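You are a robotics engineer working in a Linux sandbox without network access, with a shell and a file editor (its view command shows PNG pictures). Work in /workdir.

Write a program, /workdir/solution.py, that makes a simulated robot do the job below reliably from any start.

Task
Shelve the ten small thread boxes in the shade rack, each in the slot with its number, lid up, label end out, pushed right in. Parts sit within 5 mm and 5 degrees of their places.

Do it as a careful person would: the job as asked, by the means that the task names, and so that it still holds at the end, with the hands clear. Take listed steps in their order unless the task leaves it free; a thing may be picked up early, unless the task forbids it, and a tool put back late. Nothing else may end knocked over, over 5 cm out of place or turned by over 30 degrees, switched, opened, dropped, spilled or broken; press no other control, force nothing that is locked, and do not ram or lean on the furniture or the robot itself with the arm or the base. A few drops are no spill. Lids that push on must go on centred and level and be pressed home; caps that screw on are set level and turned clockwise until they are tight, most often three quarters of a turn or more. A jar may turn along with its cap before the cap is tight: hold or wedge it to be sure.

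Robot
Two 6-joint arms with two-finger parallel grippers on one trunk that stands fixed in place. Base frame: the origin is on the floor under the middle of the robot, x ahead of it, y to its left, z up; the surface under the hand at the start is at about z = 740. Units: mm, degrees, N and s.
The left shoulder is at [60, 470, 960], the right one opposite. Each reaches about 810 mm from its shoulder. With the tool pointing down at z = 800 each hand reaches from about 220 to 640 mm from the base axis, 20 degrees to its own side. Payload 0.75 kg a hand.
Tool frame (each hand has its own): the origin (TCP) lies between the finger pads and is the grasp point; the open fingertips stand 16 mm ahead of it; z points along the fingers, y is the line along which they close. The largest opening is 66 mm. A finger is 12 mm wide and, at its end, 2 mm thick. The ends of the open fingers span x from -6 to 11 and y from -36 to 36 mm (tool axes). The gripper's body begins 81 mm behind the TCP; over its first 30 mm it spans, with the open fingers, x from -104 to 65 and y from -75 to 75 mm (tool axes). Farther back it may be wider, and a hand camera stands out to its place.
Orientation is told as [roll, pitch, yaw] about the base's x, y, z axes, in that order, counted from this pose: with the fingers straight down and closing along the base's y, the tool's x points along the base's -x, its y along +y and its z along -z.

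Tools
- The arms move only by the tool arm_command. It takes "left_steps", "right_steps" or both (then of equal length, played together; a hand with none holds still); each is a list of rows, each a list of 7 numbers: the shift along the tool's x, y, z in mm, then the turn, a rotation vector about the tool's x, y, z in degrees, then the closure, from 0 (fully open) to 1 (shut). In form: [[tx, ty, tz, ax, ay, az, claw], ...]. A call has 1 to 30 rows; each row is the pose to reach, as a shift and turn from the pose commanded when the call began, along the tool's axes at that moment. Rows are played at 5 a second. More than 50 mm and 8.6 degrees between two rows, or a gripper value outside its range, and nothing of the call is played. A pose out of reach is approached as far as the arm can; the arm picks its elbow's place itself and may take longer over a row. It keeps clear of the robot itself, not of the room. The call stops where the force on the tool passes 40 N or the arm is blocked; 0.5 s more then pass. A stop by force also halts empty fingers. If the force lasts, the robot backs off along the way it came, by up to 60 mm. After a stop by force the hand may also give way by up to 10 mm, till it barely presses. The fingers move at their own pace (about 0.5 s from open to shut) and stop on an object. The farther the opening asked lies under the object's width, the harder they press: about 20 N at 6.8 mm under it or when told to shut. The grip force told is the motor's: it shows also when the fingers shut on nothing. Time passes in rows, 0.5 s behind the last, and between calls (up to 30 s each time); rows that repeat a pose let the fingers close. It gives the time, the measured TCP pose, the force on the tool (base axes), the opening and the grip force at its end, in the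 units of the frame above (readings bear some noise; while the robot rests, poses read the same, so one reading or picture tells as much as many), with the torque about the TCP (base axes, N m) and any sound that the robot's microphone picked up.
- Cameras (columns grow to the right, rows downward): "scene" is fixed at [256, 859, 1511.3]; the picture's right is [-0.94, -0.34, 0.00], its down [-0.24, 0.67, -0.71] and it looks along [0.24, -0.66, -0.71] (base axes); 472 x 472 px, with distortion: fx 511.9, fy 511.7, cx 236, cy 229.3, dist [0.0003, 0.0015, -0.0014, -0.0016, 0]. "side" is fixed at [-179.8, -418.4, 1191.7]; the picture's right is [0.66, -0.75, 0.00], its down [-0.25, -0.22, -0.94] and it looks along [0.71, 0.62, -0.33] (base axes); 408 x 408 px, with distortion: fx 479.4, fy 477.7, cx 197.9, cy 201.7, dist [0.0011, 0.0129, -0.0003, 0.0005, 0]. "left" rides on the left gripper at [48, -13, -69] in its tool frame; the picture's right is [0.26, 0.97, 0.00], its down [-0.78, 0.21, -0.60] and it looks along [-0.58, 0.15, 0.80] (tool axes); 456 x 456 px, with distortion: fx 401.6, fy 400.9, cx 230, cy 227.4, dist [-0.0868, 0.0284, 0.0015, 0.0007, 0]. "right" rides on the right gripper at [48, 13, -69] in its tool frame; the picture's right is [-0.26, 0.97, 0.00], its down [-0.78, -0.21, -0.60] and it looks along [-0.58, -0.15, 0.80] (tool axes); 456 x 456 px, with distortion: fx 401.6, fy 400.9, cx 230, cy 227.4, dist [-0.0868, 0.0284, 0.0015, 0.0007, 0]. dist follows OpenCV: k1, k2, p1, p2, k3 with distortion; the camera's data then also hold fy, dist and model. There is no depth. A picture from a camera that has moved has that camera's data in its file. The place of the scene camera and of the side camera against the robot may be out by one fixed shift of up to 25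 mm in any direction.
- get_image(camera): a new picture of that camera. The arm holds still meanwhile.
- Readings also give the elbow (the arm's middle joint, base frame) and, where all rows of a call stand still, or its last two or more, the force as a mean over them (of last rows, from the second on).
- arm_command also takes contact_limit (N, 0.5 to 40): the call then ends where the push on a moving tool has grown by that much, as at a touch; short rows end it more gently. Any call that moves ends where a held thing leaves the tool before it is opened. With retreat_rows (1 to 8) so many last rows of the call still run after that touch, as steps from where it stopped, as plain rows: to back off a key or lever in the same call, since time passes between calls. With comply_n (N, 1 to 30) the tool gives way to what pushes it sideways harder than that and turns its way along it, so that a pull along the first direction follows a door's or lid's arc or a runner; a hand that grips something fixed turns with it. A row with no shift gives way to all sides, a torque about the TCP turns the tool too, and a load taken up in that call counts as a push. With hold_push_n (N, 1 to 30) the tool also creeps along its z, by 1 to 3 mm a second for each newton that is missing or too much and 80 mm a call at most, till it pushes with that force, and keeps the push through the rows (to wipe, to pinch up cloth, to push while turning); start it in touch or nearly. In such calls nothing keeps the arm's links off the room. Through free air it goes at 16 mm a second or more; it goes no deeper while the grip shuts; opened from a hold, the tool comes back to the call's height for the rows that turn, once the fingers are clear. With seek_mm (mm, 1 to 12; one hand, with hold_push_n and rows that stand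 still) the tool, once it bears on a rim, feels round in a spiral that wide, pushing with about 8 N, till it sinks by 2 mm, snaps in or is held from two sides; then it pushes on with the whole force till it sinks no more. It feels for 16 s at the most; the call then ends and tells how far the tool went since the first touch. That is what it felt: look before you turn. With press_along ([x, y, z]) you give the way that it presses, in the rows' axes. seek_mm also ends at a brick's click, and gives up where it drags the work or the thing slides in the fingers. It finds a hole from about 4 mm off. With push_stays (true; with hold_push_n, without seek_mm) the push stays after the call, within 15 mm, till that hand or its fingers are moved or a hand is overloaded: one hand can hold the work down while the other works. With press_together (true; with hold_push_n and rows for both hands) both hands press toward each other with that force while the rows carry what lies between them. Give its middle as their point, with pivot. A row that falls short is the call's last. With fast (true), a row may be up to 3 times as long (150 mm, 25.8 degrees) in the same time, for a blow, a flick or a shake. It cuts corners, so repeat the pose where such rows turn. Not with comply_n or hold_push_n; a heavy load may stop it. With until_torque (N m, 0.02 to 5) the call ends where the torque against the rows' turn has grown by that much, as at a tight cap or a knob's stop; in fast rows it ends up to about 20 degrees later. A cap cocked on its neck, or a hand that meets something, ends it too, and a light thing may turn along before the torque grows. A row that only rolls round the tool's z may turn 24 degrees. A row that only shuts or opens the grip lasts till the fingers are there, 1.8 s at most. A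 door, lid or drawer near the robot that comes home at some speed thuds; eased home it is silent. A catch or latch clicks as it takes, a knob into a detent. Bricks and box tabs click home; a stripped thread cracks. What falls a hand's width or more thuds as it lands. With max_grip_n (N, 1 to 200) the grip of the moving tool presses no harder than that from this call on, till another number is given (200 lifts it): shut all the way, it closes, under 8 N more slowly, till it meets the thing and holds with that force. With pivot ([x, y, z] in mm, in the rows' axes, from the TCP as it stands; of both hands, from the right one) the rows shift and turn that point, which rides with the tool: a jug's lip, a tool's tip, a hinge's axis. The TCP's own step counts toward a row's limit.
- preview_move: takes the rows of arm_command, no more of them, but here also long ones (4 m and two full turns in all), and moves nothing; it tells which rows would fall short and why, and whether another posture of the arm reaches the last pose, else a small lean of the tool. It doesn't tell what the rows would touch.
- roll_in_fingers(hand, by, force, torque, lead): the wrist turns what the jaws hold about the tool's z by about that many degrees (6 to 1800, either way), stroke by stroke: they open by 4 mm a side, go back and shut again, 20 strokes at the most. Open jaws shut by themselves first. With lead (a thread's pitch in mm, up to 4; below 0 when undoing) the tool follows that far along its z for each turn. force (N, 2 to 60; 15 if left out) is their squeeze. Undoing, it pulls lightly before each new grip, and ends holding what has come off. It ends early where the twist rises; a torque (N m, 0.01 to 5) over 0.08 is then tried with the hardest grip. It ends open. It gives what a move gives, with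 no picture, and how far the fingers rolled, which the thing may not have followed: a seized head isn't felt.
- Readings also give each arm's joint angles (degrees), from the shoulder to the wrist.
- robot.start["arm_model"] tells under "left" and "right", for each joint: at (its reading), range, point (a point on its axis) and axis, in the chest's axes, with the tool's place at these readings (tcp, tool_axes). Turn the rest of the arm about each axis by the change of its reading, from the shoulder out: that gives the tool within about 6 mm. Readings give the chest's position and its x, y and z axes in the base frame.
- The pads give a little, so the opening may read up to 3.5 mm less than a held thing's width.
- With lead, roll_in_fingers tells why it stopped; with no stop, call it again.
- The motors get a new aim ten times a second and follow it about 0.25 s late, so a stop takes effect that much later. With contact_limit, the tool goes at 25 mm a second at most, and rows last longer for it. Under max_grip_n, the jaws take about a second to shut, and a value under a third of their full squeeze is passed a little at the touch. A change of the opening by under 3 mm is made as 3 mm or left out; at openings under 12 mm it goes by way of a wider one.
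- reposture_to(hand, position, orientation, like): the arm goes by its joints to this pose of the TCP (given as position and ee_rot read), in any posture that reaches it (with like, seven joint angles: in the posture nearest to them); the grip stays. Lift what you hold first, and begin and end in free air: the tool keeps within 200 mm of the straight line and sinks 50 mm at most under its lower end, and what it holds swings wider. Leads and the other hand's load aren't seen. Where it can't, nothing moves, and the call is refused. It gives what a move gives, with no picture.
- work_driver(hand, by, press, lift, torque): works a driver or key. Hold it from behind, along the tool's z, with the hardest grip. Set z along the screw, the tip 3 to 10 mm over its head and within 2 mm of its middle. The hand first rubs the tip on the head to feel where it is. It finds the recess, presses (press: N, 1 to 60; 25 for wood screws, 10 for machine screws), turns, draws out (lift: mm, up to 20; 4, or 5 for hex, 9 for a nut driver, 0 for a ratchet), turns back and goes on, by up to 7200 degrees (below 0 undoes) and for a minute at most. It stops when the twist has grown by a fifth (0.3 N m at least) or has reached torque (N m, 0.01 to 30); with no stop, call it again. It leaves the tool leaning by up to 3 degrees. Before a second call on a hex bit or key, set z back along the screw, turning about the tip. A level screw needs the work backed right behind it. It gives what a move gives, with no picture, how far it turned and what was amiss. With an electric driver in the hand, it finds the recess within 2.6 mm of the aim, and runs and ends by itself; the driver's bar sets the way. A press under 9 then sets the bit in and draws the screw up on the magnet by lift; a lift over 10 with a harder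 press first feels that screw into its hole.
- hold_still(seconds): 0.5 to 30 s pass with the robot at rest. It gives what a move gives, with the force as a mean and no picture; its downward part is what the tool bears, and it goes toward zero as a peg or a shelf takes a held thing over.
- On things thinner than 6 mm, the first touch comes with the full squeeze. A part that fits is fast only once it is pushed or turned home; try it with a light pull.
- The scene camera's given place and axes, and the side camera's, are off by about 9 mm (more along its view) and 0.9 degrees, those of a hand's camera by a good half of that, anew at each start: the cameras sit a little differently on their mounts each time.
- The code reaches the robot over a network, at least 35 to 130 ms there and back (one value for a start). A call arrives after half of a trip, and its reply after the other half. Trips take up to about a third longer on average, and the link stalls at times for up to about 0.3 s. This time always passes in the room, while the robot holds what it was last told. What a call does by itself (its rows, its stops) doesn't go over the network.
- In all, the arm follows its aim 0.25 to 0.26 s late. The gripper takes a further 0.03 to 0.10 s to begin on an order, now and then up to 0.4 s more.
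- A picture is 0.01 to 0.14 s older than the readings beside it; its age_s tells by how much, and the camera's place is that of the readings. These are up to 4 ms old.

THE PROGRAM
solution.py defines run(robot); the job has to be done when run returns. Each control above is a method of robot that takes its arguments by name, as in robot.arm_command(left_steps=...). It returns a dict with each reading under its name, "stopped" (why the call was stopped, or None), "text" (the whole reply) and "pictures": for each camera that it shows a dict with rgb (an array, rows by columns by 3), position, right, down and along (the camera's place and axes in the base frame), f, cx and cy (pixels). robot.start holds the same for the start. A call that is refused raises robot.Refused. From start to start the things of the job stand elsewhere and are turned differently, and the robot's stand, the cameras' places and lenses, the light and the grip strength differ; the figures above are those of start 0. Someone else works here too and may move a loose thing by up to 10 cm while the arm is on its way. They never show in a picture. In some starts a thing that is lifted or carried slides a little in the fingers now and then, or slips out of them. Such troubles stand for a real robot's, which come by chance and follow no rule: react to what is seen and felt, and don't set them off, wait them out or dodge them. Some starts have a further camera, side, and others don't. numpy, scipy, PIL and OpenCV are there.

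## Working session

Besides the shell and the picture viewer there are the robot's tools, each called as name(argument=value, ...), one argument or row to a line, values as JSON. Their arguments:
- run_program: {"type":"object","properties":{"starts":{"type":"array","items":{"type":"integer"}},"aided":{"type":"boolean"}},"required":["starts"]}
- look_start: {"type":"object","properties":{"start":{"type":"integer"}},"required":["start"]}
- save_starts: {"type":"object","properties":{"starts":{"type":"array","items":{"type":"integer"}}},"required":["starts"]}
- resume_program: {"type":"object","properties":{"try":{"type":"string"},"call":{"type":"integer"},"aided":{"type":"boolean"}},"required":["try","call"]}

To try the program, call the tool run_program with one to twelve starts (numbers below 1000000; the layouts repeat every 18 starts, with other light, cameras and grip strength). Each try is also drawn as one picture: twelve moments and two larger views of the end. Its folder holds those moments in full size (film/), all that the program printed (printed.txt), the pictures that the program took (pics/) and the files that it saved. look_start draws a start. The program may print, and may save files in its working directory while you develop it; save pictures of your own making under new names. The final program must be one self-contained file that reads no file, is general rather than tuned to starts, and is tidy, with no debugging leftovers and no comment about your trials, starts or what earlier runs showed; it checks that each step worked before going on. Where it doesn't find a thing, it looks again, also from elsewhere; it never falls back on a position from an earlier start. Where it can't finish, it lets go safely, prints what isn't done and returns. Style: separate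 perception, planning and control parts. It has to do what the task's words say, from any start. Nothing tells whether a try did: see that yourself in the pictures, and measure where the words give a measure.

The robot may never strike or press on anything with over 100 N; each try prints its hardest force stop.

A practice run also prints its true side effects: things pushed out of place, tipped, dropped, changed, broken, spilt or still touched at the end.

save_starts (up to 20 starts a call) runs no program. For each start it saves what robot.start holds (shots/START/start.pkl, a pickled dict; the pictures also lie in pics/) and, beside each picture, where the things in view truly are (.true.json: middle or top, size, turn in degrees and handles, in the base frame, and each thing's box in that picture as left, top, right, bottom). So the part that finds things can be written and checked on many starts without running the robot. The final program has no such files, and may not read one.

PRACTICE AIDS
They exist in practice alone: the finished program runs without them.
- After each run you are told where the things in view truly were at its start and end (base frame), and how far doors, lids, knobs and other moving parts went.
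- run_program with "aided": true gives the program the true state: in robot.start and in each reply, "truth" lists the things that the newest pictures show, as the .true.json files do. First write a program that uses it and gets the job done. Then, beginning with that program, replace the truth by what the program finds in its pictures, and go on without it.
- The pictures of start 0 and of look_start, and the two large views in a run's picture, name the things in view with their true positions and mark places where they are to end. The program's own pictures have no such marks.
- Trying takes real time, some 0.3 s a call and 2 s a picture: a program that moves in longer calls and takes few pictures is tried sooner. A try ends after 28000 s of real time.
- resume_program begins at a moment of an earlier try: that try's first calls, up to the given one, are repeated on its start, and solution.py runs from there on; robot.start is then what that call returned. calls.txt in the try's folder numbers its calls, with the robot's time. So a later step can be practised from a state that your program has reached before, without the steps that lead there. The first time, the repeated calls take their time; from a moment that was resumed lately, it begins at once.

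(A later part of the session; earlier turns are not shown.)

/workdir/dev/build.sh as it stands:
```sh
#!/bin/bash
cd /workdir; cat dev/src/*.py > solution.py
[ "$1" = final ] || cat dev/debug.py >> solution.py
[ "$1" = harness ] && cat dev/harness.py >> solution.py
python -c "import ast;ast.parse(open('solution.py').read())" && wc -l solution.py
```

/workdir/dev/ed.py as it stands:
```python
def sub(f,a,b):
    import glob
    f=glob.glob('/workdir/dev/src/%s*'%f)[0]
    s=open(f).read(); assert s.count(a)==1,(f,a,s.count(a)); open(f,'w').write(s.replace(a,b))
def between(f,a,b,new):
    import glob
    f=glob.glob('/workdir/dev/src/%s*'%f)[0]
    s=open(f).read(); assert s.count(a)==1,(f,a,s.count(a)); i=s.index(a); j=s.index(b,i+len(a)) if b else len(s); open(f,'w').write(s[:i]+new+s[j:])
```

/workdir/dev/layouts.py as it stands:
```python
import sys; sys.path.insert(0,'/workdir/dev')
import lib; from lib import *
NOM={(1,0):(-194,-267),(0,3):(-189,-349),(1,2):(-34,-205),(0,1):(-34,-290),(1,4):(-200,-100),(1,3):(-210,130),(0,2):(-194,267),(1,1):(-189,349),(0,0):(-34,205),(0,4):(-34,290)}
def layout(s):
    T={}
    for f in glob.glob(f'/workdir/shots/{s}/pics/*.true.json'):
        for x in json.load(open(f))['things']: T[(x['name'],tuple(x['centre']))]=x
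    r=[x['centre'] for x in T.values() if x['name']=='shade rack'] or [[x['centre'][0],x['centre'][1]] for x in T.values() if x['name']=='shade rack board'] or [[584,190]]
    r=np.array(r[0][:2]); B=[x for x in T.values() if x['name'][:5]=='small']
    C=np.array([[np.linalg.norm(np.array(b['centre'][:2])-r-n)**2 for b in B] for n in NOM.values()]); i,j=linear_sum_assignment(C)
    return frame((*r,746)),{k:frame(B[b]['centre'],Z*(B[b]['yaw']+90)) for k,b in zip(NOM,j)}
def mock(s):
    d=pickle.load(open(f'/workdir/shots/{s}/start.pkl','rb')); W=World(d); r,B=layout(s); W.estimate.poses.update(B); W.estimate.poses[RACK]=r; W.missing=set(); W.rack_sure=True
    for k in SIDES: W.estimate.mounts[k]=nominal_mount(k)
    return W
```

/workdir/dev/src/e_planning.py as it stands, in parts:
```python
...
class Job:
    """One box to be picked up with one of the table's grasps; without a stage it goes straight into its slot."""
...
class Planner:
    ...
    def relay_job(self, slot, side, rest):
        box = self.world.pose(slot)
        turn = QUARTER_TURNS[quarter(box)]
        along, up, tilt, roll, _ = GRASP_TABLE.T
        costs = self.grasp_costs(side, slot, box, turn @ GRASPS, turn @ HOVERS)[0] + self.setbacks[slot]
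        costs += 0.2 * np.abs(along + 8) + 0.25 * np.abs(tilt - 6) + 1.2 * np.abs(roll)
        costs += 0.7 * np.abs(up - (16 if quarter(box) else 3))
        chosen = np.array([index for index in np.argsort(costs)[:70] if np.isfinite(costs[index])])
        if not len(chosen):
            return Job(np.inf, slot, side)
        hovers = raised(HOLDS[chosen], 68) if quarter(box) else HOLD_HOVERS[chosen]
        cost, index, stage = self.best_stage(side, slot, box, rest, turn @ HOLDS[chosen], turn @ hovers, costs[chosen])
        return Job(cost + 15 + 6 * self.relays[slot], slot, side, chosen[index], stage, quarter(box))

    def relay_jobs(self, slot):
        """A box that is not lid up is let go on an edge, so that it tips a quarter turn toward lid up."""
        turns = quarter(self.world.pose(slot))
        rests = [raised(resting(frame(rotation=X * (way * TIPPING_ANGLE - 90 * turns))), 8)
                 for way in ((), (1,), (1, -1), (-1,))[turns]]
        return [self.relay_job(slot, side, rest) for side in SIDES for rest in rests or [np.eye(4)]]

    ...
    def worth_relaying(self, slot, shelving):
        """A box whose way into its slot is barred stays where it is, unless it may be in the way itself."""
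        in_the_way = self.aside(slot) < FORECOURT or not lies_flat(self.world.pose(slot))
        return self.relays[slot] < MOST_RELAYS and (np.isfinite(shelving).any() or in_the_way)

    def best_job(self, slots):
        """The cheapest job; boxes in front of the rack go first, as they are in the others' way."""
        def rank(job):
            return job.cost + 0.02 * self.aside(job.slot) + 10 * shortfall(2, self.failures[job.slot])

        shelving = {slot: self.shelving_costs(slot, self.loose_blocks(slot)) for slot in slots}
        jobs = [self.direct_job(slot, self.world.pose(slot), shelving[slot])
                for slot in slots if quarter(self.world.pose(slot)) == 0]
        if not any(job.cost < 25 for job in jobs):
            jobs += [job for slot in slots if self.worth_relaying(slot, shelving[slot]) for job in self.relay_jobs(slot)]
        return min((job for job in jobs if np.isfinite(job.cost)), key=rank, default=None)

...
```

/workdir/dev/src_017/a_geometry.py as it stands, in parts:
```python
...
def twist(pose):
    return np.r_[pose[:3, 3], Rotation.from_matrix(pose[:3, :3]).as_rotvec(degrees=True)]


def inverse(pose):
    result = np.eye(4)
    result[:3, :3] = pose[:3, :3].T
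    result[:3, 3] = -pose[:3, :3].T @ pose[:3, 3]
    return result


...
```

```bash
cd /workdir/runs; for s in 1 6 4 12; do echo "== $s"; grep -E "HARNESS|DRAG|RUB|DO |SAY|STOP|PUT_" 018_start$s/log.txt | sed 's/array//g; s/  */ /g' | cut -c1-200; done
```

```text
== 1
[31 65] HARNESS (0, 0) [ 42.9 -34. -0. ] 3.858720313681488
[31 65] DRAG ('left', (0, 0), '4', ([-19.5, -3.1, 39.3, -13.8, -16.7, -79.2]), ([ 49.1, -34. , -0. ]), ([-18.9, 214.9, 21. , -0. , 0.2, -3.3]))
[38 86] RUB 4.0 [[-16.5, 0.0, 8.9]] time_s: 86.1
[43 96] HARNESS now [ 25.2 188. 20.9 -0.1 -0.2 -2.2]
[43 96] HARNESS (1, 2) [54.1 22.9 -0. ] 23.845879757867053
[43 96] DRAG ('left', (1, 2), '24', ([-45.7, 2.6, 43.8, -11.3, -37.6, 82.4]), ([61.5, 22.9, -0. ]), ([ -34. , -205.1, 21.2, -0.1, 0.4, -0.7]))
[50 115] RUB 4.0 [[-15.4, 13.1, 6.8]] time_s: 115.0
[55 126] HARNESS now [ 21.5 -190. 21.1 0.1 0.7 -2.5]
[55 126] DRAG ('left', (0, 0), '11', ([ 0.2, -0. , 39.8, -15.7, -26.9, -58.6]), ([-104.9, 4.3, 0. ]), ([ 25.3, 188. , 20.9, -0.1, -0.2, -2.2]))
[61 148] RUB 4.0 [[15.2, 1.3, 8.0]] time_s: 147.8
[66 158] DO ('left', (0, 0), '12', ([-34., 3., 12., 0., 0.]), 0, ([526.1, 481.5, 767.3, -0.1, 0.4, -2. ]), None)
[95 210] DRAG ('left', (1, 2), '28', ([-45. , 5.7, 43.2, -18.7, -29.6, 80.4]), ([-66.8, -20.9, 0. ]), ([ 21.5, -190. , 21.1, 0.1, 0.7, -2.5]))
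[101 228] RUB 4.0 [[2.7, -2.9, 2.9]] time_s: 227.6
[106 238] DO ('left', (1, 2), '7', ([-42., 3., 24., 0., 0.]), 0, ([565.7, 92. , 767.1, 0.1, 0.7, 8. ]), None)
== 6
[30 61] HARNESS (0, 0) [ 57.7 -24.2 -0. ] 4.216954226410621
[30 61] DRAG ('left', (0, 0), '4', ([ 19.5, 3.1, 39.3, 17.5, -14.5, 98.8]), ([ 65. , -24.2, -0. ]), ([-33.7, 205.2, 20.9, 0.2, 0.1, 179.3]))
[37 84] RUB 4.0 [[-17.8, 1.4, 8.7]] time_s: 84.3
[42 93] HARNESS now [ 28.9 183.7 21.3 -0.7 -0.8 -180. ]
[42 93] HARNESS (1, 2) [54.4 23.3 -0. ] 33.39089401291365
[42 93] DRAG ('left', (1, 2), '33', ([-45. , 1.2, 43.8, -17. , -33.8, 63.2]), ([61.8, 23.3, -0. ]), ([ -34.4, -205.2, 21.4, -0. , 0.3, -0.9]))
[49 112] RUB 4.0 [[-16.9, 14.8, 7.3]] time_s: 111.9
[54 121] HARNESS now [ 25.1 -188.5 21.4 -0.1 0.6 -1.8]
[54 121] DRAG ('left', (0, 0), '10', ([ 19.7, 3.4, 39.6, 17.4, -13.9, 98.8]), ([-65.8, 24. , 0. ]), ([ 28.9, 183.7, 21.3, -0.7, -0.8, -180. ]))
[61 144] RUB 4.0 [[17.5, -2.1, 8.9]] time_s: 143.6
[66 153] DO ('left', (0, 0), '300', ([-42., 3., 18., 0., 180.]), 0, ([558.1, 443. , 767.5, 1.1, 1.2, 180. ]), ([ 396.6, 238.8, -140.1]))
[82 183] DO ('left', (0, 0), '289', ([-14., 3., 6., 0., 180.]), 0, ([ 396.5, 237.3, 767.8, -0.2, -1. , -140.1]), ([ 396.8, 239.7, -140. ]))
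[97 204] DO ('left', (0, 0), '295', ([-14., 3., 6., 0., 180.]), 0, ([ 397.1, 239.2, 767.4, -0.2, -0.3, -139.9]), ([ 396.9, 239.7, -140. ]))
[112 225] DO ('left', (0, 0), '301', ([-14., 3., 6., 0., 180.]), 0, ([ 397.5, 239.2, 767.5, -0.2, -0.3, -140.4]), ([ 396.9, 240.1, -139.9]))
[127 246] DO ('left', (0, 0), '307', ([-14., 3., 6., 0., 180.]), 0, ([ 396.7, 239.7, 767.6, -0.3, -0.5, -140.1]), ([ 397. , 240.1, -139.9]))
[144 269] DO ('left', (0, 0), '313', ([-14., 3., 6., 0., 0.]), 0, ([ 395.8, 239.6, 767.6, -0.3, -0.6, -140.1]), ([ 397. , 240.1, -139.9]))
[160 298] DO ('left', (0, 0), '319', ([-14., 3., 6., 0., 0.]), 0, ([ 397.2, 241.2, 766.9, 0. , -0.4, -140.2]), ([ 397. , 239.9, -139.9]))
[175 319] DO ('left', (0, 0), '325', ([-14., 3., 6., 0., 0.]), 0, ([ 396.8, 240.6, 766.9, 0. , -0.3, -140. ]), ([ 397. , 239.7, -140. ]))
[190 340] DRAG ('left', (1, 2), '35', ([-45.2, 1.2, 43.9, -17. , -34. , 63.1]), ([-66.5, -22. , 0. ]), ([ 25.1, -188.6, 21.5, -0.1, 0.6, -1.8]))
[197 364] RUB 4.0 [[12.9, -9.9, 10.4]] time_s: 363.7
[202 374] DO ('left', (1, 2), '12', ([-34., 9., 30., 0., 0.]), 0, ([561.1, 31.9, 767.3, 0. , 0.6, 0.9]), None)
[228 416] DO ('left', (1, 3), '1', ([-34., 3., 12., 0., 0.]), 0, ([380.5, 390.7, 767.1, 0. , 0.1, 125.8]), None)
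[258 471] DO ('left', (0, 0), '1', ([-26., 3., 12., 0., 0.]), 0, ([ 396.4, 240.5, 767. , 0. , -0.3, -140.1]), None)
== 4
[31 67] HARNESS (0, 0) [ 57.5 -24.1 -0. ] 4.1765574588397385
[31 67] DRAG ('left', (0, 0), '4', ([ 19.6, 3.2, 39.3, 17.5, -14.4, 98.8]), ([ 64.8, -24.1, -0. ]), ([-33.5, 205.1, 21. , 0.3, 0.2, 179.3]))
[38 88] RUB 4.0 [[-20.0, -0.3, 7.9]] time_s: 88.0
[43 97] HARNESS now [ 30.4 183.8 21. 0.7 0.8 179.9]
[43 97] HARNESS (1, 2) [74.8 39.2 -0. ] 16.55591383143347
[43 97] DRAG ('left', (1, 2), '17', ([ 40.5, -3.3, 39.5, 34.7, -29.4, 95.5]), ([56.1, 29.4, -0. ]), ([ -54.8, -221.2, 21.1, -0. , 0.3, -92.3]))
[49 115] RUB 4.0 [[-15.5, 16.2, 8.0]] time_s: 115.1
[54 122] HARNESS now [ -11.1 -207.5 20.7 -0.4 0.4 -82. ]
[54 122] HARNESS (1, 2) [31.1 25.5 -0. ] 36.72805802683851
[54 122] DRAG ('left', (1, 2), '37', ([ 53.5, -6. , 43.3, 22.9, -62.3, 103.4]), ([37.2, 25.5, -0. ]), ([ -11.1, -207.5, 20.7, -0.4, 0.4, -82. ]))
[60 138] RUB 4.0 [[-11.8, 9.4, 7.2]] time_s: 137.8
[65 146] HARNESS now [ -9. -207.7 20.5 -0.4 0.3 -81.2]
[65 146] HARNESS (1, 2) [28.8 25.9 -0. ] 34.18152858630445
[65 146] DRAG ('left', (1, 2), '34', ([ 53.5, -6. , 43.1, 22.9, -62.2, 103.4]), ([34.7, 25.9, -0. ]), ([ -9. , -207.7, 20.5, -0.4, 0.3, -81.2]))
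[71 161] RUB 4.0 [[-9.0, 7.0, 7.9]] time_s: 160.9
[76 169] HARNESS now [ -7.1 -207.8 20.3 -0.3 0.3 -80.7]
[76 169] DRAG ('left', (0, 0), '10', ([ 19.8, 3.5, 39.7, 17.5, -13.9, 98.8]), ([-54.2, 44.3, 0. ]), ([ 30.4, 183.8, 21.1, 0.7, 0.7, 179.9]))
[83 191] RUB 4.0 [[17.4, -1.8, 8.6]] time_s: 191.4
[88 200] DO ('left', (0, 0), '307', ([-42., 9., 24., 0., 180.]), 0, ([ 573. , 516.1, 766.9, -1.2, -1. , -179.6]), ([340.5, 261.9, -99.2]))
[104 233] DO ('left', (0, 0), '288', ([-14., 3., 6., 0., 0.]), 0, ([341.8, 260.4, 767.8, 0.1, -0.7, -99. ]), ([340.5, 262.1, -99.1]))
[120 263] DO ('left', (0, 0), '294', ([-14., 3., 6., 0., 180.]), 0, ([341. , 262. , 767. , -0.2, 0.2, -99.9]), ([340.4, 261.8, -99.2]))
[136 292] DO ('left', (0, 0), '300', ([-14., 3., 6., 0., 180.]), 0, ([339.8, 261.1, 767.3, 0.1, -0.8, -99. ]), ([340.4, 262. , -99.2]))
[151 312] DO ('left', (0, 0), '306', ([-14., 3., 6., 0., 180.]), 0, ([340.8, 259.9, 767.5, -0.1, -0.7, -98.9]), ([340.4, 262.2, -99.1]))
[166 333] DO ('left', (0, 0), '312', ([-14., 3., 6., 0., 180.]), 0, ([340.5, 260.4, 767.4, -0.1, -0.7, -98.7]), ([340.5, 262.3, -99.1]))
[181 354] DO ('left', (0, 0), '318', ([-14., 3., 6., 0., 180.]), 0, ([339.2, 262.2, 767.3, 0. , -0.7, -98.7]), ([340.5, 262.4, -99.1]))
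[196 374] DO ('left', (0, 0), '324', ([-14., 3., 6., 0., 180.]), 0, ([341.4, 259.7, 767.6, -0.2, -0.7, -99. ]), ([340.6, 262.5, -99.1]))
[211 394] DRAG ('left', (1, 2), '39', ([ 19.4, -3.5, 39.4, 28.2, -33.5, 76.4]), ([-98.5, -36.3, 0. ]), ([ -7. , -207.8, 20.3, -0.3, 0.3, -80.7]))
[217 412] RUB 4.0 [[14.7, -10.1, 10.0]] time_s: 412.2
[222 420] DRAG ('left', (1, 2), '21', ([ 0.7, 2.8, 39.7, 14.6, -16.8, 79. ]), ([-15. , -37.1, 0. ]), ([ -83.7, -242.8, 20.6, -0.6, 0.3, -92.9]))
[228 436] RUB 6.0 [[-12.1, 20.8, 9.2]] time_s: 436.4
[233 443] DO ('left', (1, 2), '19', ([-34., 9., 6., 0., 0.]), 0, ([499. , 21.8, 766.7, -0.9, -0. , -92.1]), None)
[264 497] DO ('left', (1, 4), '1', ([-34., 3., 12., 0., 0.]), 0, ([448.8, 200.5, 767.1, 0.1, 0.1, 77. ]), None)
[291 544] DO ('left', (1, 0), '1', ([-34., 3., 12., 0., 0.]), 0, ([394.9, 25.5, 767.3, 0. , 0.1, 0.8]), None)
[318 592] DO ('left', (0, 2), '6', ([-34., 3., 6., 0., 0.]), 0, ([388.1, 560. , 767.1, -0.1, 0.1, 0.9]), None)
[347 643] DO ('left', (1, 3), '10', ([-34., 3., 0., 0., 0.]), 0, ([420.6, 395.3, 767. , 0. , 0.2, 127.9]), None)
[373 694] DO ('left', (0, 0), '1', ([-26., 3., 12., 0., 0.]), 0, ([340.1, 261.8, 767.2, -0.1, -0.4, -98.9]), None)
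[376 702] SAY Trying again: things are not where they were.
[376 702] DO ('left', (0, 0), '5', ([-26., 3., 0., 0., 0.]), 0, ([349.3, 231.2, 767. , -0.1, 0. , -97.9]), None)
[378 704] SAY Trying again: things are not where they were.
[378 704] DO ('left', (0, 0), '9', ([-26., 3., 18., 0., 0.]), 0, ([361.2, 187.5, 767. , -0.1, 0. , -97.7]), None)
== 12
[28 53] HARNESS (0, 0) [ 82.8 -26.4 -0. ] 5.5
[28 53] DRAG ('left', (0, 0), '6', ([ 39.5, 3.1, 39.2, 17.5, -14.6, 98.9]), ([ 90.5, -26.4, -0. ]), ([-58.7, 207.9, 21.1, 0.2, -0. , 174.8]))
[35 77] RUB 4.0 [[-19.0, 3.4, 7.1]] time_s: 76.8
[40 86] HARNESS now [ 28.3 181.1 21.7 0.4 0.8 175.2]
[40 86] HARNESS (1, 2) [53.7 23.2 -0. ] 12.47413509715048
[40 86] DRAG ('right', (1, 2), '12', ([-41.8, -2.8, 39.3, 20.8, -36.5, 57.5]), ([61. , 23.2, -0. ]), ([ -33.7, -204.9, 21. , -0. , 0.3, -0.7]))
[47 109] RUB 4.0 [[-17.6, -9.8, 8.6]] time_s: 109.3
[52 119] HARNESS now [ 25.4 -179.5 21.1 0. 0.5 -2.7]
[52 119] DRAG ('left', (0, 0), '8', ([ 19.6, 3.5, 39.5, 17.2, -14. , 98.9]), ([-63.7, 29.1, 0. ]), ([ 28.3, 181. , 21.7, 0.4, 0.8, 175.2]))
[59 142] RUB 4.0 [[17.9, -3.7, 9.1]] time_s: 142.3
[64 152] DO ('left', (0, 0), '304', ([-42., 3., 18., 0., 180.]), 0, ([569.6, 346. , 768. , 1.1, 1.1, 174.8]), ([ 405.1, 141. , -179.7]))
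[80 182] DO ('left', (0, 0), '294', ([-14., 3., 6., 0., 0.]), 0, ([ 403.1, 139.7, 769.3, -1.4, -0.7, -179.8]), ([ 405.4, 141.3, -179.7]))
[97 212] DO ('left', (0, 0), '300', ([-14., 3., 6., 0., 0.]), 0, ([ 406.7, 141.8, 767.9, -0.8, -0.6, -179.9]), ([ 405.1, 141. , -179.7]))
[112 233] DO ('left', (0, 0), '306', ([-14., 3., 6., 0., 0.]), 0, ([406.9, 140.6, 767.4, 1. , 1.1, 179.8]), ([ 404.9, 140.7, -179.7]))
[127 254] DO ('left', (0, 0), '312', ([-14., 3., 6., 0., 180.]), 0, ([ 408.1, 140.9, 768.5, 0.5, -2.2, -179.9]), ([ 404.5, 140.5, -179.7]))
[144 283] DO ('left', (0, 0), '318', ([-14., 3., 6., 0., 180.]), 0, ([ 403.5, 139. , 769.3, -1.7, -0.2, -179.8]), ([ 404.8, 140.6, -179.7]))
[159 304] DO ('left', (0, 0), '324', ([-14., 3., 6., 0., 180.]), 0, ([ 403.8, 140.4, 769.3, -1.8, -0.2, -179.6]), ([ 404.9, 140.6, -179.7]))
[174 325] DO ('left', (0, 0), '330', ([-14., 3., 6., 0., 0.]), 0, ([ 404.1, 139.4, 769.4, -1.8, -0.2, -179.9]), ([ 405. , 140.6, -179.7]))
[190 354] DRAG ('right', (1, 2), '21', ([-40.8, -3.2, 39.3, 27.6, -33.5, 76.6]), ([-66.7, -21.1, 0. ]), ([ 25.4, -179.5, 21.1, -0. , 0.5, -2.7]))
[198 383] RUB 4.0 [[12.0, 6.2, 8.2]] time_s: 383.2
[203 394] DRAG ('right', (1, 2), '9', ([ -0.3, -0.1, 39.9, 15.5, -27.6, 58.6]), ([-40. , -0.2, 0. ]), ([ -23.3, -191.4, 21.2, -0. , 0.5, 0. ]))
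[209 412] RUB 6.0 [[18.7, 8.3, 8.7]] time_s: 412.5
[214 421] DRAG ('right', (1, 2), '10', ([ -0.4, -0.1, 40. , 15.5, -27.7, 58.6]), ([-40., -0., 0.]), ([ -40.5, -188.8, 21.3, -0.1, 0.6, -0.3]))
[220 439] RUB 8.0 [[18.5, 8.5, 10.7]] time_s: 439.0
[225 448] DRAG ('left', (0, 0), '3', ([ -4.3, -4. , 39.2, -13.1, -4.3, -139.5]), ([-40. , 0.1, 0. ]), ([-184.4, 1.1, 22.5, 1.3, 0.2, 179.6]))
[232 472] RUB 6.0 [[12.5, -6.5, 11.7]] time_s: 472.5
[237 480] DRAG ('left', (0, 0), '4', ([ -2.4, 5. , 39.8, 11.9, -6. , 119.5]), ([40. , 0.1, 0. ]), ([-209.9, -3.1, 23.2, 1.8, -0.9, 179.9]))
[243 497] RUB 8.0 [[-14.1, 8.7, 11.6]] time_s: 497.3
[248 506] DRAG ('left', (0, 0), '1', ([ 5.8, 4. , 39.7, 4. , -8.2, 39.8]), ([-40. , -0.2, 0. ]), ([-172.3, -9.5, 23.6, 2.5, -0. , 179.9]))
[255 528] RUB 10.0 [[15.0, -6.7, 14.0]] time_s: 527.8
[261 541] DRAG ('right', (1, 2), '9', ([ -0.2, -0.1, 39.8, 15.6, -27.5, 58.6]), ([ 37.4, -14.1, 0. ]), ([ -56.2, -185.9, 21.1, -0. , 0.4, -0.9]))
[268 564] RUB 10.0 [[-19.8, -9.3, 13.1]] time_s: 563.6
```

```bash
cd /workdir/dev; export OMP_NUM_THREADS=1 OPENBLAS_NUM_THREADS=1; python - <<'E'
from ed import *
sub('e','''        return Job(cost + 15 + 6 *''','''        if stage is None or np.abs(twist(inverse(box) @ stage)).max() < 25:
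            return Job(np.inf, slot, side)
        return Job(cost + 15 + 6 *''')
sub('e','''            jobs += [job for slot in slots if self.worth_relaying(slot, shelving[slot]) for job in self.relay_jobs(slot)]
''','''            for slot in slots:
                jobs += self.relay_jobs(slot) if self.worth_relaying(slot, shelving[slot]) else []
''')
E
./build.sh; (nohup python mv3.py "range(100,200)" > /tmp/m0.txt 2>&1 &) ; (nohup python mv3.py "[1085,1106]+list(range(1150,1400))" > /tmp/m1.txt 2>&1 &) ; python unused.py;  awk 'length>120{print FILENAME": "FNR}' src/*.py
```

```text
2261 solution.py
unused top run
unused local hover_pose {'_along'}
```

run_program(
  starts=[48,49,50,51,52,53,54,55,56,57,58,59],
)

```text
start 48: the program ran to its end; ended at 941 s after 474 calls; force stops 0; side effects: none; picture: runs/019_start48/film.png
truly, at the start (base frame, mm): small thread box middle [390.0, -127.0, 767.0], turned -90.0 degrees; small thread box middle [452.0, 500.0, 767.0], turned -95.0 degrees; small thread box middle [550.0, -65.0, 767.0], turned -91.0 degrees; small thread box middle [383.0, 254.0, 767.0], turned -136.0 degrees; small thread box middle [429.0, 37.0, 767.0], turned -62.0 degrees; small thread box middle [525.0, 348.0, 767.0], turned 85.0 degrees; small thread box middle [583.0, -168.0, 767.0], turned 110.0 degrees; small thread box middle [390.0, 407.0, 767.0], turned -90.0 degrees; small thread box middle [395.0, -209.0, 767.0], turned 91.0 degrees; small thread box middle [566.0, 478.0, 767.0], turned 170.0 degrees; shade rack middle [584.0, 140.0, 821.0], turned -90.0 degrees
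truly, at the end (base frame, mm): small thread box middle [595.0, 253.0, 867.0], turned -90.0 degrees; small thread box middle [595.0, 196.0, 867.0], turned -90.0 degrees; small thread box middle [595.0, 139.0, 867.0], turned -90.0 degrees; small thread box middle [595.0, 83.0, 867.0], turned -90.0 degrees; small thread box middle [595.0, 28.0, 867.0], turned -90.0 degrees; small thread box middle [595.0, 250.0, 801.0], turned -90.0 degrees; small thread box middle [595.0, 196.0, 801.0], turned -90.0 degrees; small thread box middle [595.0, 139.0, 801.0], turned -90.0 degrees; small thread box middle [595.0, 83.0, 801.0], turned -90.0 degrees; small thread box middle [595.0, 27.0, 801.0], turned -90.0 degrees; orange banded cone middle [365.0, 577.0, 787.0], turned 70.0 degrees; purple banded cone middle [443.0, 577.0, 787.0], turned -150.0 degrees; teal banded cone middle [443.0, 655.0, 787.0], turned 140.0 degrees; knurled nut middle [555.0, -600.0, 825.0], turned -90.0 degrees; new drive wheel middle [535.0, -480.0, 768.0], turned 0.0 degrees; cracked drive wheel middle [555.0, -600.0, 809.0], turned 0.0 degrees
truly, parts that move: order carton back wall turns from 90 (shut) to 0 (open) degrees: 178 at the start, 178 to 178 on the way, 178 at the end; order carton back bottom flap turns from 90 (shut) to 0 (open) degrees: 0 at the start, 0 to 0 on the way, 0 at the end
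Trying again: things are not where they were.

start 49: the program ran to its end; ended at 732 s after 385 calls; force stops 0; side effects: none; picture: runs/019_start49/film.png
truly, at the start (base frame, mm): small thread box middle [390.0, -27.0, 767.0], turned -90.0 degrees; small thread box middle [395.0, 589.0, 767.0], turned -89.0 degrees; small thread box middle [550.0, 35.0, 767.0], turned -91.0 degrees; small thread box middle [331.0, 363.0, 767.0], turned -5.0 degrees; small thread box middle [428.0, 86.0, 767.0], turned -156.0 degrees; small thread box middle [550.0, 445.0, 767.0], turned 89.0 degrees; small thread box middle [550.0, -50.0, 767.0], turned -89.0 degrees; small thread box middle [390.0, 507.0, 767.0], turned -90.0 degrees; small thread box middle [395.0, -109.0, 767.0], turned 91.0 degrees; small thread box middle [559.0, 565.0, 767.0], turned 170.0 degrees; new drive wheel middle [535.0, -380.0, 768.0], turned 0.0 degrees; shade rack middle [584.0, 240.0, 821.0], turned -90.0 degrees; peg block middle [535.0, -380.0, 753.0], turned -90.0 degrees
truly, at the end (base frame, mm): small thread box middle [595.0, 351.0, 867.0], turned -90.0 degrees; small thread box middle [595.0, 297.0, 867.0], turned -90.0 degrees; small thread box middle [595.0, 239.0, 867.0], turned -90.0 degrees; small thread box middle [595.0, 184.0, 867.0], turned -90.0 degrees; small thread box middle [595.0, 129.0, 867.0], turned -90.0 degrees; small thread box middle [595.0, 352.0, 801.0], turned -90.0 degrees; small thread box middle [595.0, 297.0, 801.0], turned -90.0 degrees; small thread box middle [595.0, 239.0, 801.0], turned -90.0 degrees; small thread box middle [595.0, 183.0, 801.0], turned -90.0 degrees; small thread box middle [595.0, 128.0, 801.0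], turned -90.0 degrees; knurled nut middle [555.0, -500.0, 825.0], turned -90.0 degrees; orange banded cone middle [365.0, 677.0, 787.0], turned 70.0 degrees; cracked drive wheel middle [555.0, -500.0, 809.0], turned 0.0 degrees; purple banded cone middle [443.0, 677.0, 787.0], turned -150.0 degrees; new drive wheel middle [535.0, -380.0, 768.0], turned 0.0 degrees; bobbin winder middle [555.0, -550.0, 790.0], turned -90.0 degrees

start 50: the program ran to its end; ended at 836 s after 418 calls; force stops 0; side effects: none; picture: runs/019_start50/film.png
truly, at the start (base frame, mm): small thread box middle [390.0, -77.0, 767.0], turned -90.0 degrees; small thread box middle [395.0, 539.0, 767.0], turned -89.0 degrees; small thread box middle [581.0, -12.0, 767.0], turned 90.0 degrees; small thread box middle [373.0, 270.0, 767.0], turned 59.0 degrees; small thread box middle [365.0, 111.0, 767.0], turned 7.0 degrees; small thread box middle [550.0, 395.0, 767.0], turned 89.0 degrees; small thread box middle [550.0, -100.0, 767.0], turned -89.0 degrees; small thread box middle [390.0, 457.0, 767.0], turned -90.0 degrees; small thread box middle [355.0, -170.0, 767.0], turned 77.0 degrees; small thread box middle [550.0, 480.0, 767.0], turned -89.0 degrees; shade rack middle [584.0, 190.0, 821.0], turned -90.0 degrees; shade rack board middle [585.0, 190.0, 743.0], turned -90.0 degrees; new drive wheel middle [535.0, -430.0, 768.0], turned 0.0 degrees
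truly, at the end (base frame, mm): small thread box middle [595.0, 303.0, 867.0], turned -90.0 degrees; small thread box middle [595.0, 246.0, 867.0], turned -90.0 degrees; small thread box middle [595.0, 190.0, 867.0], turned -90.0 degrees; small thread box middle [595.0, 135.0, 867.0], turned -90.0 degrees; small thread box middle [595.0, 77.0, 867.0], turned -90.0 degrees; small thread box middle [595.0, 303.0, 801.0], turned -90.0 degrees; small thread box middle [595.0, 247.0, 801.0], turned -90.0 degrees; small thread box middle [595.0, 189.0, 801.0], turned -90.0 degrees; small thread box middle [595.0, 134.0, 801.0], turned -90.0 degrees; small thread box middle [595.0, 79.0, 801.0], turned -90.0 degrees; orange banded cone middle [365.0, 627.0, 787.0], turned 70.0 degrees; purple banded cone middle [443.0, 627.0, 787.0], turned -150.0 degrees; knurled nut middle [555.0, -550.0, 825.0], turned -90.0 degrees; cracked drive wheel middle [555.0, -550.0, 809.0], turned 0.0 degrees; pink banded cone middle [365.0, 705.0, 787.0], turned 0.0 degrees; new drive wheel middle [535.0, -430.0, 768.0], turned 0.0 degrees
Trying again: no free path.
The box was not set down as planned: no free path.
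The box was not set down as planned: no free path.

start 51: the program ran to its end; ended at 764 s after 382 calls; force stops 0; side effects: none; picture: runs/019_start51/film.png
truly, at the start (base frame, mm): small thread box middle [340.0, -27.0, 767.0], turned -90.0 degrees; small thread box middle [345.0, 589.0, 767.0], turned -89.0 degrees; small thread box middle [500.0, 35.0, 767.0], turned -91.0 degrees; small thread box middle [340.0, 425.0, 767.0], turned -91.0 degrees; small thread box middle [336.0, 110.0, 767.0], turned 97.0 degrees; small thread box middle [500.0, 445.0, 767.0], turned 89.0 degrees; small thread box middle [500.0, -50.0, 767.0], turned -89.0 degrees; small thread box middle [340.0, 507.0, 767.0], turned -90.0 degrees; small thread box middle [345.0, -109.0, 767.0], turned 91.0 degrees; small thread box middle [500.0, 530.0, 767.0], turned -89.0 degrees; shade rack middle [534.0, 240.0, 821.0], turned -90.0 degrees; shade rack board middle [535.0, 240.0, 743.0], turned -90.0 degrees
truly, at the end (base frame, mm): small thread box middle [545.0, 352.0, 867.0], turned -90.0 degrees; small thread box middle [545.0, 296.0, 867.0], turned -90.0 degrees; small thread box middle [545.0, 240.0, 867.0], turned -90.0 degrees; small thread box middle [545.0, 185.0, 867.0], turned -90.0 degrees; small thread box middle [545.0, 127.0, 867.0], turned -90.0 degrees; small thread box middle [545.0, 352.0, 801.0], turned -90.0 degrees; small thread box middle [545.0, 296.0, 801.0], turned -90.0 degrees; small thread box middle [545.0, 240.0, 801.0], turned -90.0 degrees; small thread box middle [545.0, 185.0, 801.0], turned -90.0 degrees; small thread box middle [545.0, 128.0, 801.0], turned -90.0 degrees; knurled nut middle [505.0,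 -500.0, 825.0], turned -90.0 degrees; cracked drive wheel middle [505.0, -500.0, 809.0], turned 0.0 degrees; orange banded cone middle [315.0, 677.0, 787.0], turned 70.0 degrees; purple banded cone middle [393.0, 677.0, 787.0], turned -150.0 degrees; new drive wheel middle [485.0, -380.0, 768.0], turned 0.0 degrees; bobbin winder middle [505.0, -550.0, 790.0], turned -90.0 degrees

start 52: the program ran to its end; ended at 740 s after 401 calls; force stops 0; side effects: none; picture: runs/019_start52/film.png
truly, at the start (base frame, mm): small thread box middle [340.0, -27.0, 767.0], turned -90.0 degrees; small thread box middle [345.0, 589.0, 767.0], turned -89.0 degrees; small thread box middle [500.0, 35.0, 767.0], turned -91.0 degrees; small thread box middle [368.0, 363.0, 767.0], turned -95.0 degrees; small thread box middle [364.0, 115.0, 767.0], turned 173.0 degrees; small thread box middle [500.0, 445.0, 767.0], turned 89.0 degrees; small thread box middle [492.0, -90.0, 767.0], turned 136.0 degrees; small thread box middle [261.0, 470.0, 767.0], turned -1.0 degrees; small thread box middle [345.0, -109.0, 767.0], turned 91.0 degrees; small thread box middle [500.0, 530.0, 767.0], turned -89.0 degrees; shade rack middle [534.0, 240.0, 821.0], turned -90.0 degrees; new drive wheel middle [485.0, -380.0, 768.0], turned 0.0 degrees; peg block middle [485.0, -380.0, 753.0], turned -90.0 degrees; shade rack board middle [535.0, 240.0, 743.0], turned -90.0 degrees
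truly, at the end (base frame, mm): small thread box middle [545.0, 351.0, 867.0], turned -90.0 degrees; small thread box middle [545.0, 296.0, 867.0], turned -90.0 degrees; small thread box middle [545.0, 239.0, 867.0], turned -90.0 degrees; small thread box middle [545.0, 183.0, 867.0], turned -90.0 degrees; small thread box middle [545.0, 129.0, 867.0], turned -90.0 degrees; small thread box middle [545.0, 353.0, 801.0], turned -90.0 degrees; small thread box middle [545.0, 296.0, 801.0], turned -90.0 degrees; small thread box middle [545.0, 239.0, 801.0], turned -90.0 degrees; small thread box middle [545.0, 183.0, 801.0], turned -90.0 degrees; small thread box middle [545.0, 127.0, 801.0], turned -90.0 degrees; knurled nut middle [505.0, -500.0, 825.0], turned -90.0 degrees; cracked drive wheel middle [505.0, -500.0, 809.0], turned 0.0 degrees; orange banded cone middle [315.0, 677.0, 787.0], turned 70.0 degrees; purple banded cone middle [393.0, 677.0, 787.0], turned -150.0 degrees; new drive wheel middle [485.0, -380.0, 768.0], turned 0.0 degrees; bobbin winder middle [505.0, -550.0, 790.0], turned -90.0 degrees

start 53: the program ran to its end; ended at 738 s after 373 calls; force stops 0; side effects: none; picture: runs/019_start53/film.png
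truly, at the start (base frame, mm): small thread box middle [390.0, -77.0, 767.0], turned -90.0 degrees; small thread box middle [395.0, 539.0, 767.0], turned -89.0 degrees; small thread box middle [550.0, -15.0, 767.0], turned -91.0 degrees; small thread box middle [429.0, 288.0, 767.0], turned 21.0 degrees; small thread box middle [396.0, 85.0, 767.0], turned 103.0 degrees; small thread box middle [550.0, 395.0, 767.0], turned 89.0 degrees; small thread box middle [550.0, -100.0, 767.0], turned -89.0 degrees; small thread box middle [389.0, 434.0, 767.0], turned 145.0 degrees; small thread box middle [350.0, -155.0, 767.0], turned -100.0 degrees; small thread box middle [551.0, 500.0, 767.0], turned 153.0 degrees; shade rack middle [584.0, 190.0, 821.0], turned -90.0 degrees; shade rack board middle [585.0, 190.0, 743.0], turned -90.0 degrees
truly, at the end (base frame, mm): small thread box middle [595.0, 303.0, 867.0], turned -90.0 degrees; small thread box middle [595.0, 245.0, 867.0], turned -90.0 degrees; small thread box middle [595.0, 190.0, 867.0], turned -90.0 degrees; small thread box middle [595.0, 135.0, 867.0], turned -90.0 degrees; small thread box middle [595.0, 77.0, 867.0], turned -90.0 degrees; small thread box middle [595.0, 303.0, 801.0], turned -90.0 degrees; small thread box middle [595.0, 247.0, 801.0], turned -90.0 degrees; small thread box middle [595.0, 191.0, 801.0], turned -90.0 degrees; small thread box middle [595.0, 134.0, 801.0], turned -90.0 degrees; small thread box middle [595.0, 79.0, 801.0], turned -90.0 degrees; orange banded cone middle [365.0, 627.0, 787.0], turned 70.0 degrees; purple banded cone middle [443.0, 627.0, 787.0], turned -150.0 degrees; knurled nut middle [555.0, -550.0, 825.0], turned -90.0 degrees; pink banded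 cone middle [365.0, 705.0, 787.0], turned 0.0 degrees; cracked drive wheel middle [555.0, -550.0, 809.0], turned 0.0 degrees; new drive wheel middle [535.0, -430.0, 768.0], turned 0.0 degrees

start 54: the program ran to its end; ended at 703 s after 374 calls; force stops 0; side effects: none; picture: runs/019_start54/film.png
truly, at the start (base frame, mm): small thread box middle [346.0, -81.0, 767.0], turned -97.0 degrees; small thread box middle [395.0, 539.0, 767.0], turned -89.0 degrees; small thread box middle [550.0, -15.0, 767.0], turned -91.0 degrees; small thread box middle [371.0, 300.0, 767.0], turned -155.0 degrees; small thread box middle [370.0, 69.0, 767.0], turned 14.0 degrees; small thread box middle [550.0, 395.0, 767.0], turned 89.0 degrees; small thread box middle [569.0, -120.0, 767.0], turned -131.0 degrees; small thread box middle [390.0, 457.0, 767.0], turned -90.0 degrees; small thread box middle [395.0, -159.0, 767.0], turned 91.0 degrees; small thread box middle [519.0, 514.0, 767.0], turned -160.0 degrees; shade rack middle [584.0, 190.0, 821.0], turned -90.0 degrees; shade rack board middle [585.0, 190.0, 743.0], turned -90.0 degrees; new drive wheel middle [535.0, -430.0, 768.0], turned 0.0 degrees; peg block middle [535.0, -430.0, 753.0], turned -90.0 degrees
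truly, at the end (base frame, mm): small thread box middle [595.0, 303.0, 867.0], turned -90.0 degrees; small thread box middle [595.0, 247.0, 867.0], turned -90.0 degrees; small thread box middle [595.0, 191.0, 867.0], turned -90.0 degrees; small thread box middle [595.0, 135.0, 867.0], turned -90.0 degrees; small thread box middle [595.0, 78.0, 867.0], turned -90.0 degrees; small thread box middle [595.0, 303.0, 801.0], turned -90.0 degrees; small thread box middle [595.0, 245.0, 801.0], turned -90.0 degrees; small thread box middle [595.0, 191.0, 801.0], turned -90.0 degrees; small thread box middle [595.0, 134.0, 801.0], turned -90.0 degrees; small thread box middle [595.0, 78.0, 801.0], turned -90.0 degrees; orange banded cone middle [365.0, 627.0, 787.0], turned 70.0 degrees; purple banded cone middle [443.0, 627.0, 787.0], turned -150.0 degrees; knurled nut middle [555.0, -550.0, 825.0], turned -90.0 degrees; cracked drive wheel middle [555.0, -550.0, 809.0], turned 0.0 degrees; pink banded cone middle [365.0, 705.0, 787.0], turned 0.0 degrees; new drive wheel middle [535.0, -430.0, 768.0], turned 0.0 degrees
Trying again: things are not where they were.

start 55: the program ran to its end; ended at 649 s after 349 calls; force stops 0; side effects: none; picture: runs/019_start55/film.png
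truly, at the start (base frame, mm): small thread box middle [390.0, 23.0, 767.0], turned -90.0 degrees; small thread box middle [454.0, 629.0, 767.0], turned -97.0 degrees; small thread box middle [550.0, 85.0, 767.0], turned -91.0 degrees; small thread box middle [338.0, 426.0, 767.0], turned 26.0 degrees; small thread box middle [332.0, 161.0, 767.0], turned -37.0 degrees; small thread box middle [565.0, 505.0, 767.0], turned -93.0 degrees; small thread box middle [550.0, 0.0, 767.0], turned -89.0 degrees; small thread box middle [390.0, 557.0, 767.0], turned -90.0 degrees; small thread box middle [395.0, -59.0, 767.0], turned 91.0 degrees; small thread box middle [561.0, 613.0, 767.0], turned -6.0 degrees; shade rack middle [584.0, 290.0, 821.0], turned -90.0 degrees; new drive wheel middle [535.0, -330.0, 768.0], turned 0.0 degrees; peg block middle [535.0, -330.0, 753.0], turned -90.0 degrees; shade rack board middle [585.0, 290.0, 743.0], turned -90.0 degrees; knurled nut middle [555.0, -450.0, 825.0], turned -90.0 degrees
truly, at the end (base frame, mm): small thread box middle [595.0, 402.0, 867.0], turned -90.0 degrees; small thread box middle [595.0, 345.0, 867.0], turned -90.0 degrees; small thread box middle [595.0, 291.0, 867.0], turned -90.0 degrees; small thread box middle [595.0, 234.0, 867.0], turned -90.0 degrees; small thread box middle [595.0, 178.0, 867.0], turned -90.0 degrees; small thread box middle [595.0, 403.0, 801.0], turned -90.0 degrees; small thread box middle [595.0, 347.0, 801.0], turned -90.0 degrees; small thread box middle [595.0, 290.0, 801.0], turned -90.0 degrees; small thread box middle [595.0, 234.0, 801.0], turned -90.0 degrees; small thread box middle [595.0, 178.0, 801.0], turned -90.0 degrees; knurled nut middle [555.0, -450.0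, 825.0], turned -90.0 degrees; cracked drive wheel middle [555.0, -450.0, 809.0], turned 0.0 degrees; orange banded cone middle [365.0, 727.0, 787.0], turned 70.0 degrees; bobbin winder middle [555.0, -500.0, 790.0], turned -90.0 degrees; new drive wheel middle [535.0, -330.0, 768.0], turned 0.0 degrees; purple banded cone middle [443.0, 727.0, 787.0], turned -150.0 degrees

start 56: the program ran to its end; ended at 757 s after 385 calls; force stops 0; side effects: none; picture: runs/019_start56/film.png
truly, at the start (base frame, mm): small thread box middle [390.0, -77.0, 767.0], turned -90.0 degrees; small thread box middle [343.0, 539.0, 767.0], turned -98.0 degrees; small thread box middle [550.0, -15.0, 767.0], turned -91.0 degrees; small thread box middle [340.0, 322.0, 767.0], turned -83.0 degrees; small thread box middle [341.0, 54.0, 767.0], turned -83.0 degrees; small thread box middle [550.0, 395.0, 767.0], turned 89.0 degrees; small thread box middle [529.0, -121.0, 767.0], turned -43.0 degrees; small thread box middle [359.0, 450.0, 767.0], turned 101.0 degrees; small thread box middle [413.0, -180.0, 767.0], turned -16.0 degrees; small thread box middle [550.0, 480.0, 767.0], turned -89.0 degrees; shade rack middle [584.0, 190.0, 821.0], turned -90.0 degrees; new drive wheel middle [535.0, -430.0, 768.0], turned 0.0 degrees
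truly, at the end (base frame, mm): small thread box middle [595.0, 302.0, 867.0], turned -90.0 degrees; small thread box middle [595.0, 247.0, 867.0], turned -90.0 degrees; small thread box middle [595.0, 191.0, 867.0], turned -90.0 degrees; small thread box middle [595.0, 132.0, 867.0], turned -90.0 degrees; small thread box middle [595.0, 78.0, 867.0], turned -90.0 degrees; small thread box middle [595.0, 302.0, 801.0], turned -90.0 degrees; small thread box middle [595.0, 246.0, 801.0], turned -90.0 degrees; small thread box middle [595.0, 190.0, 801.0], turned -90.0 degrees; small thread box middle [595.0, 135.0, 801.0], turned -90.0 degrees; small thread box middle [595.0, 79.0, 801.0], turned -90.0 degrees; orange banded cone middle [365.0, 627.0, 787.0], turned 70.0 degrees; purple banded cone middle [443.0, 627.0, 787.0], turned -150.0 degrees; knurled nut middle [555.0, -550.0, 825.0], turned -90.0 degrees; pink banded cone middle [365.0, 705.0, 787.0], turned 0.0 degrees; cracked drive wheel middle [555.0, -550.0, 809.0], turned 0.0 degrees; new drive wheel middle [535.0, -430.0, 768.0], turned 0.0 degrees
truly, parts that move: order carton right bottom flap turns from 90 (shut) to 0 (open) degrees: -0 at the start, -0 to -0 on the way, -0 at the end
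Trying again: the box slid in the fingers.
Trying again: no room for the fingers.

start 57: the program ran to its end; ended at 783 s after 409 calls; force stops 0; side effects: none; picture: runs/019_start57/film.png
truly, at the start (base frame, mm): small thread box middle [440.0, -27.0, 767.0], turned -90.0 degrees; small thread box middle [445.0, 589.0, 767.0], turned -89.0 degrees; small thread box middle [600.0, 35.0, 767.0], turned -91.0 degrees; small thread box middle [402.0, 350.0, 767.0], turned 175.0 degrees; small thread box middle [402.0, 110.0, 767.0], turned -65.0 degrees; small thread box middle [600.0, 445.0, 767.0], turned 89.0 degrees; small thread box middle [566.0, -71.0, 767.0], turned -159.0 degrees; small thread box middle [392.0, 485.0, 767.0], turned -115.0 degrees; small thread box middle [394.0, -120.0, 767.0], turned 78.0 degrees; small thread box middle [615.0, 533.0, 767.0], turned 84.0 degrees; shade rack middle [634.0, 240.0, 821.0], turned -90.0 degrees; shade rack board middle [635.0, 240.0, 743.0], turned -90.0 degrees
truly, at the end (base frame, mm): small thread box middle [645.0, 352.0, 867.0], turned -90.0 degrees; small thread box middle [645.0, 296.0, 867.0], turned -90.0 degrees; small thread box middle [645.0, 239.0, 867.0], turned -90.0 degrees; small thread box middle [645.0, 185.0, 867.0], turned -90.0 degrees; small thread box middle [645.0, 129.0, 867.0], turned -90.0 degrees; small thread box middle [645.0, 352.0, 801.0], turned -90.0 degrees; small thread box middle [645.0, 296.0, 801.0], turned -90.0 degrees; small thread box middle [645.0, 239.0, 801.0], turned -90.0 degrees; small thread box middle [645.0, 185.0, 801.0], turned -90.0 degrees; small thread box middle [645.0, 129.0, 801.0], turned -90.0 degrees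; orange banded cone middle [415.0, 677.0, 787.0], turned 70.0 degrees; knurled nut middle [605.0, -500.0, 825.0], turned -90.0 degrees; purple banded cone middle [493.0, 677.0, 787.0], turned -150.0 degrees; cracked drive wheel middle [605.0, -500.0, 809.0], turned 0.0 degrees; pink banded cone middle [415.0, 755.0, 787.0], turned 0.0 degrees; new drive wheel middle [585.0, -380.0, 768.0], turned 0.0 degrees
Trying again: no room for the fingers.

start 58: the program ran to its end; ended at 755 s after 390 calls; force stops 0; side effects: none; picture: runs/019_start58/film.png
truly, at the start (base frame, mm): small thread box middle [390.0, 23.0, 767.0], turned -90.0 degrees; small thread box middle [398.0, 652.0, 767.0], turned -88.0 degrees; small thread box middle [529.0, 69.0, 767.0], turned 177.0 degrees; small thread box middle [420.0, 392.0, 767.0], turned 37.0 degrees; small thread box middle [446.0, 197.0, 767.0], turned -14.0 degrees; small thread box middle [550.0, 495.0, 767.0], turned 89.0 degrees; small thread box middle [582.0, -40.0, 767.0], turned -98.0 degrees; small thread box middle [390.0, 557.0, 767.0], turned -90.0 degrees; small thread box middle [395.0, -59.0, 767.0], turned 91.0 degrees; small thread box middle [561.0, 633.0, 767.0], turned 122.0 degrees; new drive wheel middle [535.0, -330.0, 768.0], turned 0.0 degrees; peg block middle [535.0, -330.0, 753.0], turned -90.0 degrees; shade rack middle [584.0, 290.0, 821.0], turned -90.0 degrees; knurled nut middle [555.0, -450.0, 825.0], turned -90.0 degrees
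truly, at the end (base frame, mm): small thread box middle [595.0, 401.0, 867.0], turned -90.0 degrees; small thread box middle [595.0, 345.0, 867.0], turned -90.0 degrees; small thread box middle [595.0, 291.0, 867.0], turned -90.0 degrees; small thread box middle [595.0, 234.0, 867.0], turned -90.0 degrees; small thread box middle [595.0, 177.0, 867.0], turned -90.0 degrees; small thread box middle [595.0, 402.0, 801.0], turned -90.0 degrees; small thread box middle [595.0, 347.0, 801.0], turned -90.0 degrees; small thread box middle [595.0, 291.0, 801.0], turned -90.0 degrees; small thread box middle [595.0, 234.0, 801.0], turned -90.0 degrees; small thread box middle [595.0, 177.0, 801.0], turned -90.0 degrees; knurled nut middle [555.0, -450.0, 825.0], turned -90.0 degrees; cracked drive wheel middle [555.0, -450.0, 809.0], turned 0.0 degrees; orange banded cone middle [365.0, 727.0, 787.0], turned 70.0 degrees; bobbin winder middle [555.0, -500.0, 790.0], turned -90.0 degrees; new drive wheel middle [535.0, -330.0, 768.0], turned 0.0 degrees; purple banded cone middle [443.0, 727.0, 787.0], turned -150.0 degrees

start 59: the program ran to its end; ended at 1239 s after 546 calls; force stops 0; side effects: none; picture: runs/019_start59/film.png
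truly, at the start (base frame, mm): small thread box middle [340.0, -27.0, 767.0], turned -90.0 degrees; small thread box middle [345.0, 589.0, 767.0], turned -89.0 degrees; small thread box middle [500.0, 35.0, 767.0], turned -91.0 degrees; small thread box middle [337.0, 388.0, 767.0], turned -100.0 degrees; small thread box middle [352.0, 97.0, 767.0], turned 32.0 degrees; small thread box middle [500.0, 445.0, 767.0], turned 89.0 degrees; small thread box middle [504.0, -93.0, 767.0], turned -35.0 degrees; small thread box middle [366.0, 506.0, 767.0], turned -86.0 degrees; small thread box middle [341.0, -122.0, 767.0], turned 58.0 degrees; small thread box middle [500.0, 530.0, 767.0], turned -89.0 degrees; shade rack middle [534.0, 240.0, 821.0], turned -90.0 degrees; shade rack board middle [535.0, 240.0, 743.0], turned -90.0 degrees
truly, at the end (base frame, mm): small thread box middle [545.0, 354.0, 867.0], turned -90.0 degrees; small thread box middle [545.0, 296.0, 867.0], turned -90.0 degrees; small thread box middle [545.0, 240.0, 867.0], turned -90.0 degrees; small thread box middle [545.0, 183.0, 867.0], turned -90.0 degrees; small thread box middle [544.0, 128.0, 867.0], turned -90.0 degrees; small thread box middle [545.0, 352.0, 801.0], turned -90.0 degrees; small thread box middle [545.0, 296.0, 801.0], turned -90.0 degrees; small thread box middle [545.0, 240.0, 801.0], turned -90.0 degrees; small thread box middle [545.0, 184.0, 801.0], turned -90.0 degrees; small thread box middle [545.0, 128.0, 801.0], turned -90.0 degrees; knurled nut middle [505.0, -500.0, 825.0], turned -90.0 degrees; cracked drive wheel middle [505.0, -500.0, 809.0], turned 0.0 degrees; orange banded cone middle [315.0, 677.0, 787.0], turned 70.0 degrees; purple banded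 cone middle [393.0, 677.0, 787.0], turned -150.0 degrees; new drive wheel middle [485.0, -380.0, 768.0], turned 0.0 degrees; bobbin winder middle [505.0, -550.0, 790.0], turned -90.0 degrees
Trying again: things are not where they were.
Trying again: the fingers did not close on the box.
Trying again: no free path for the box.
Trying again: no free path for the box.
Trying again: no free path for the box.
```

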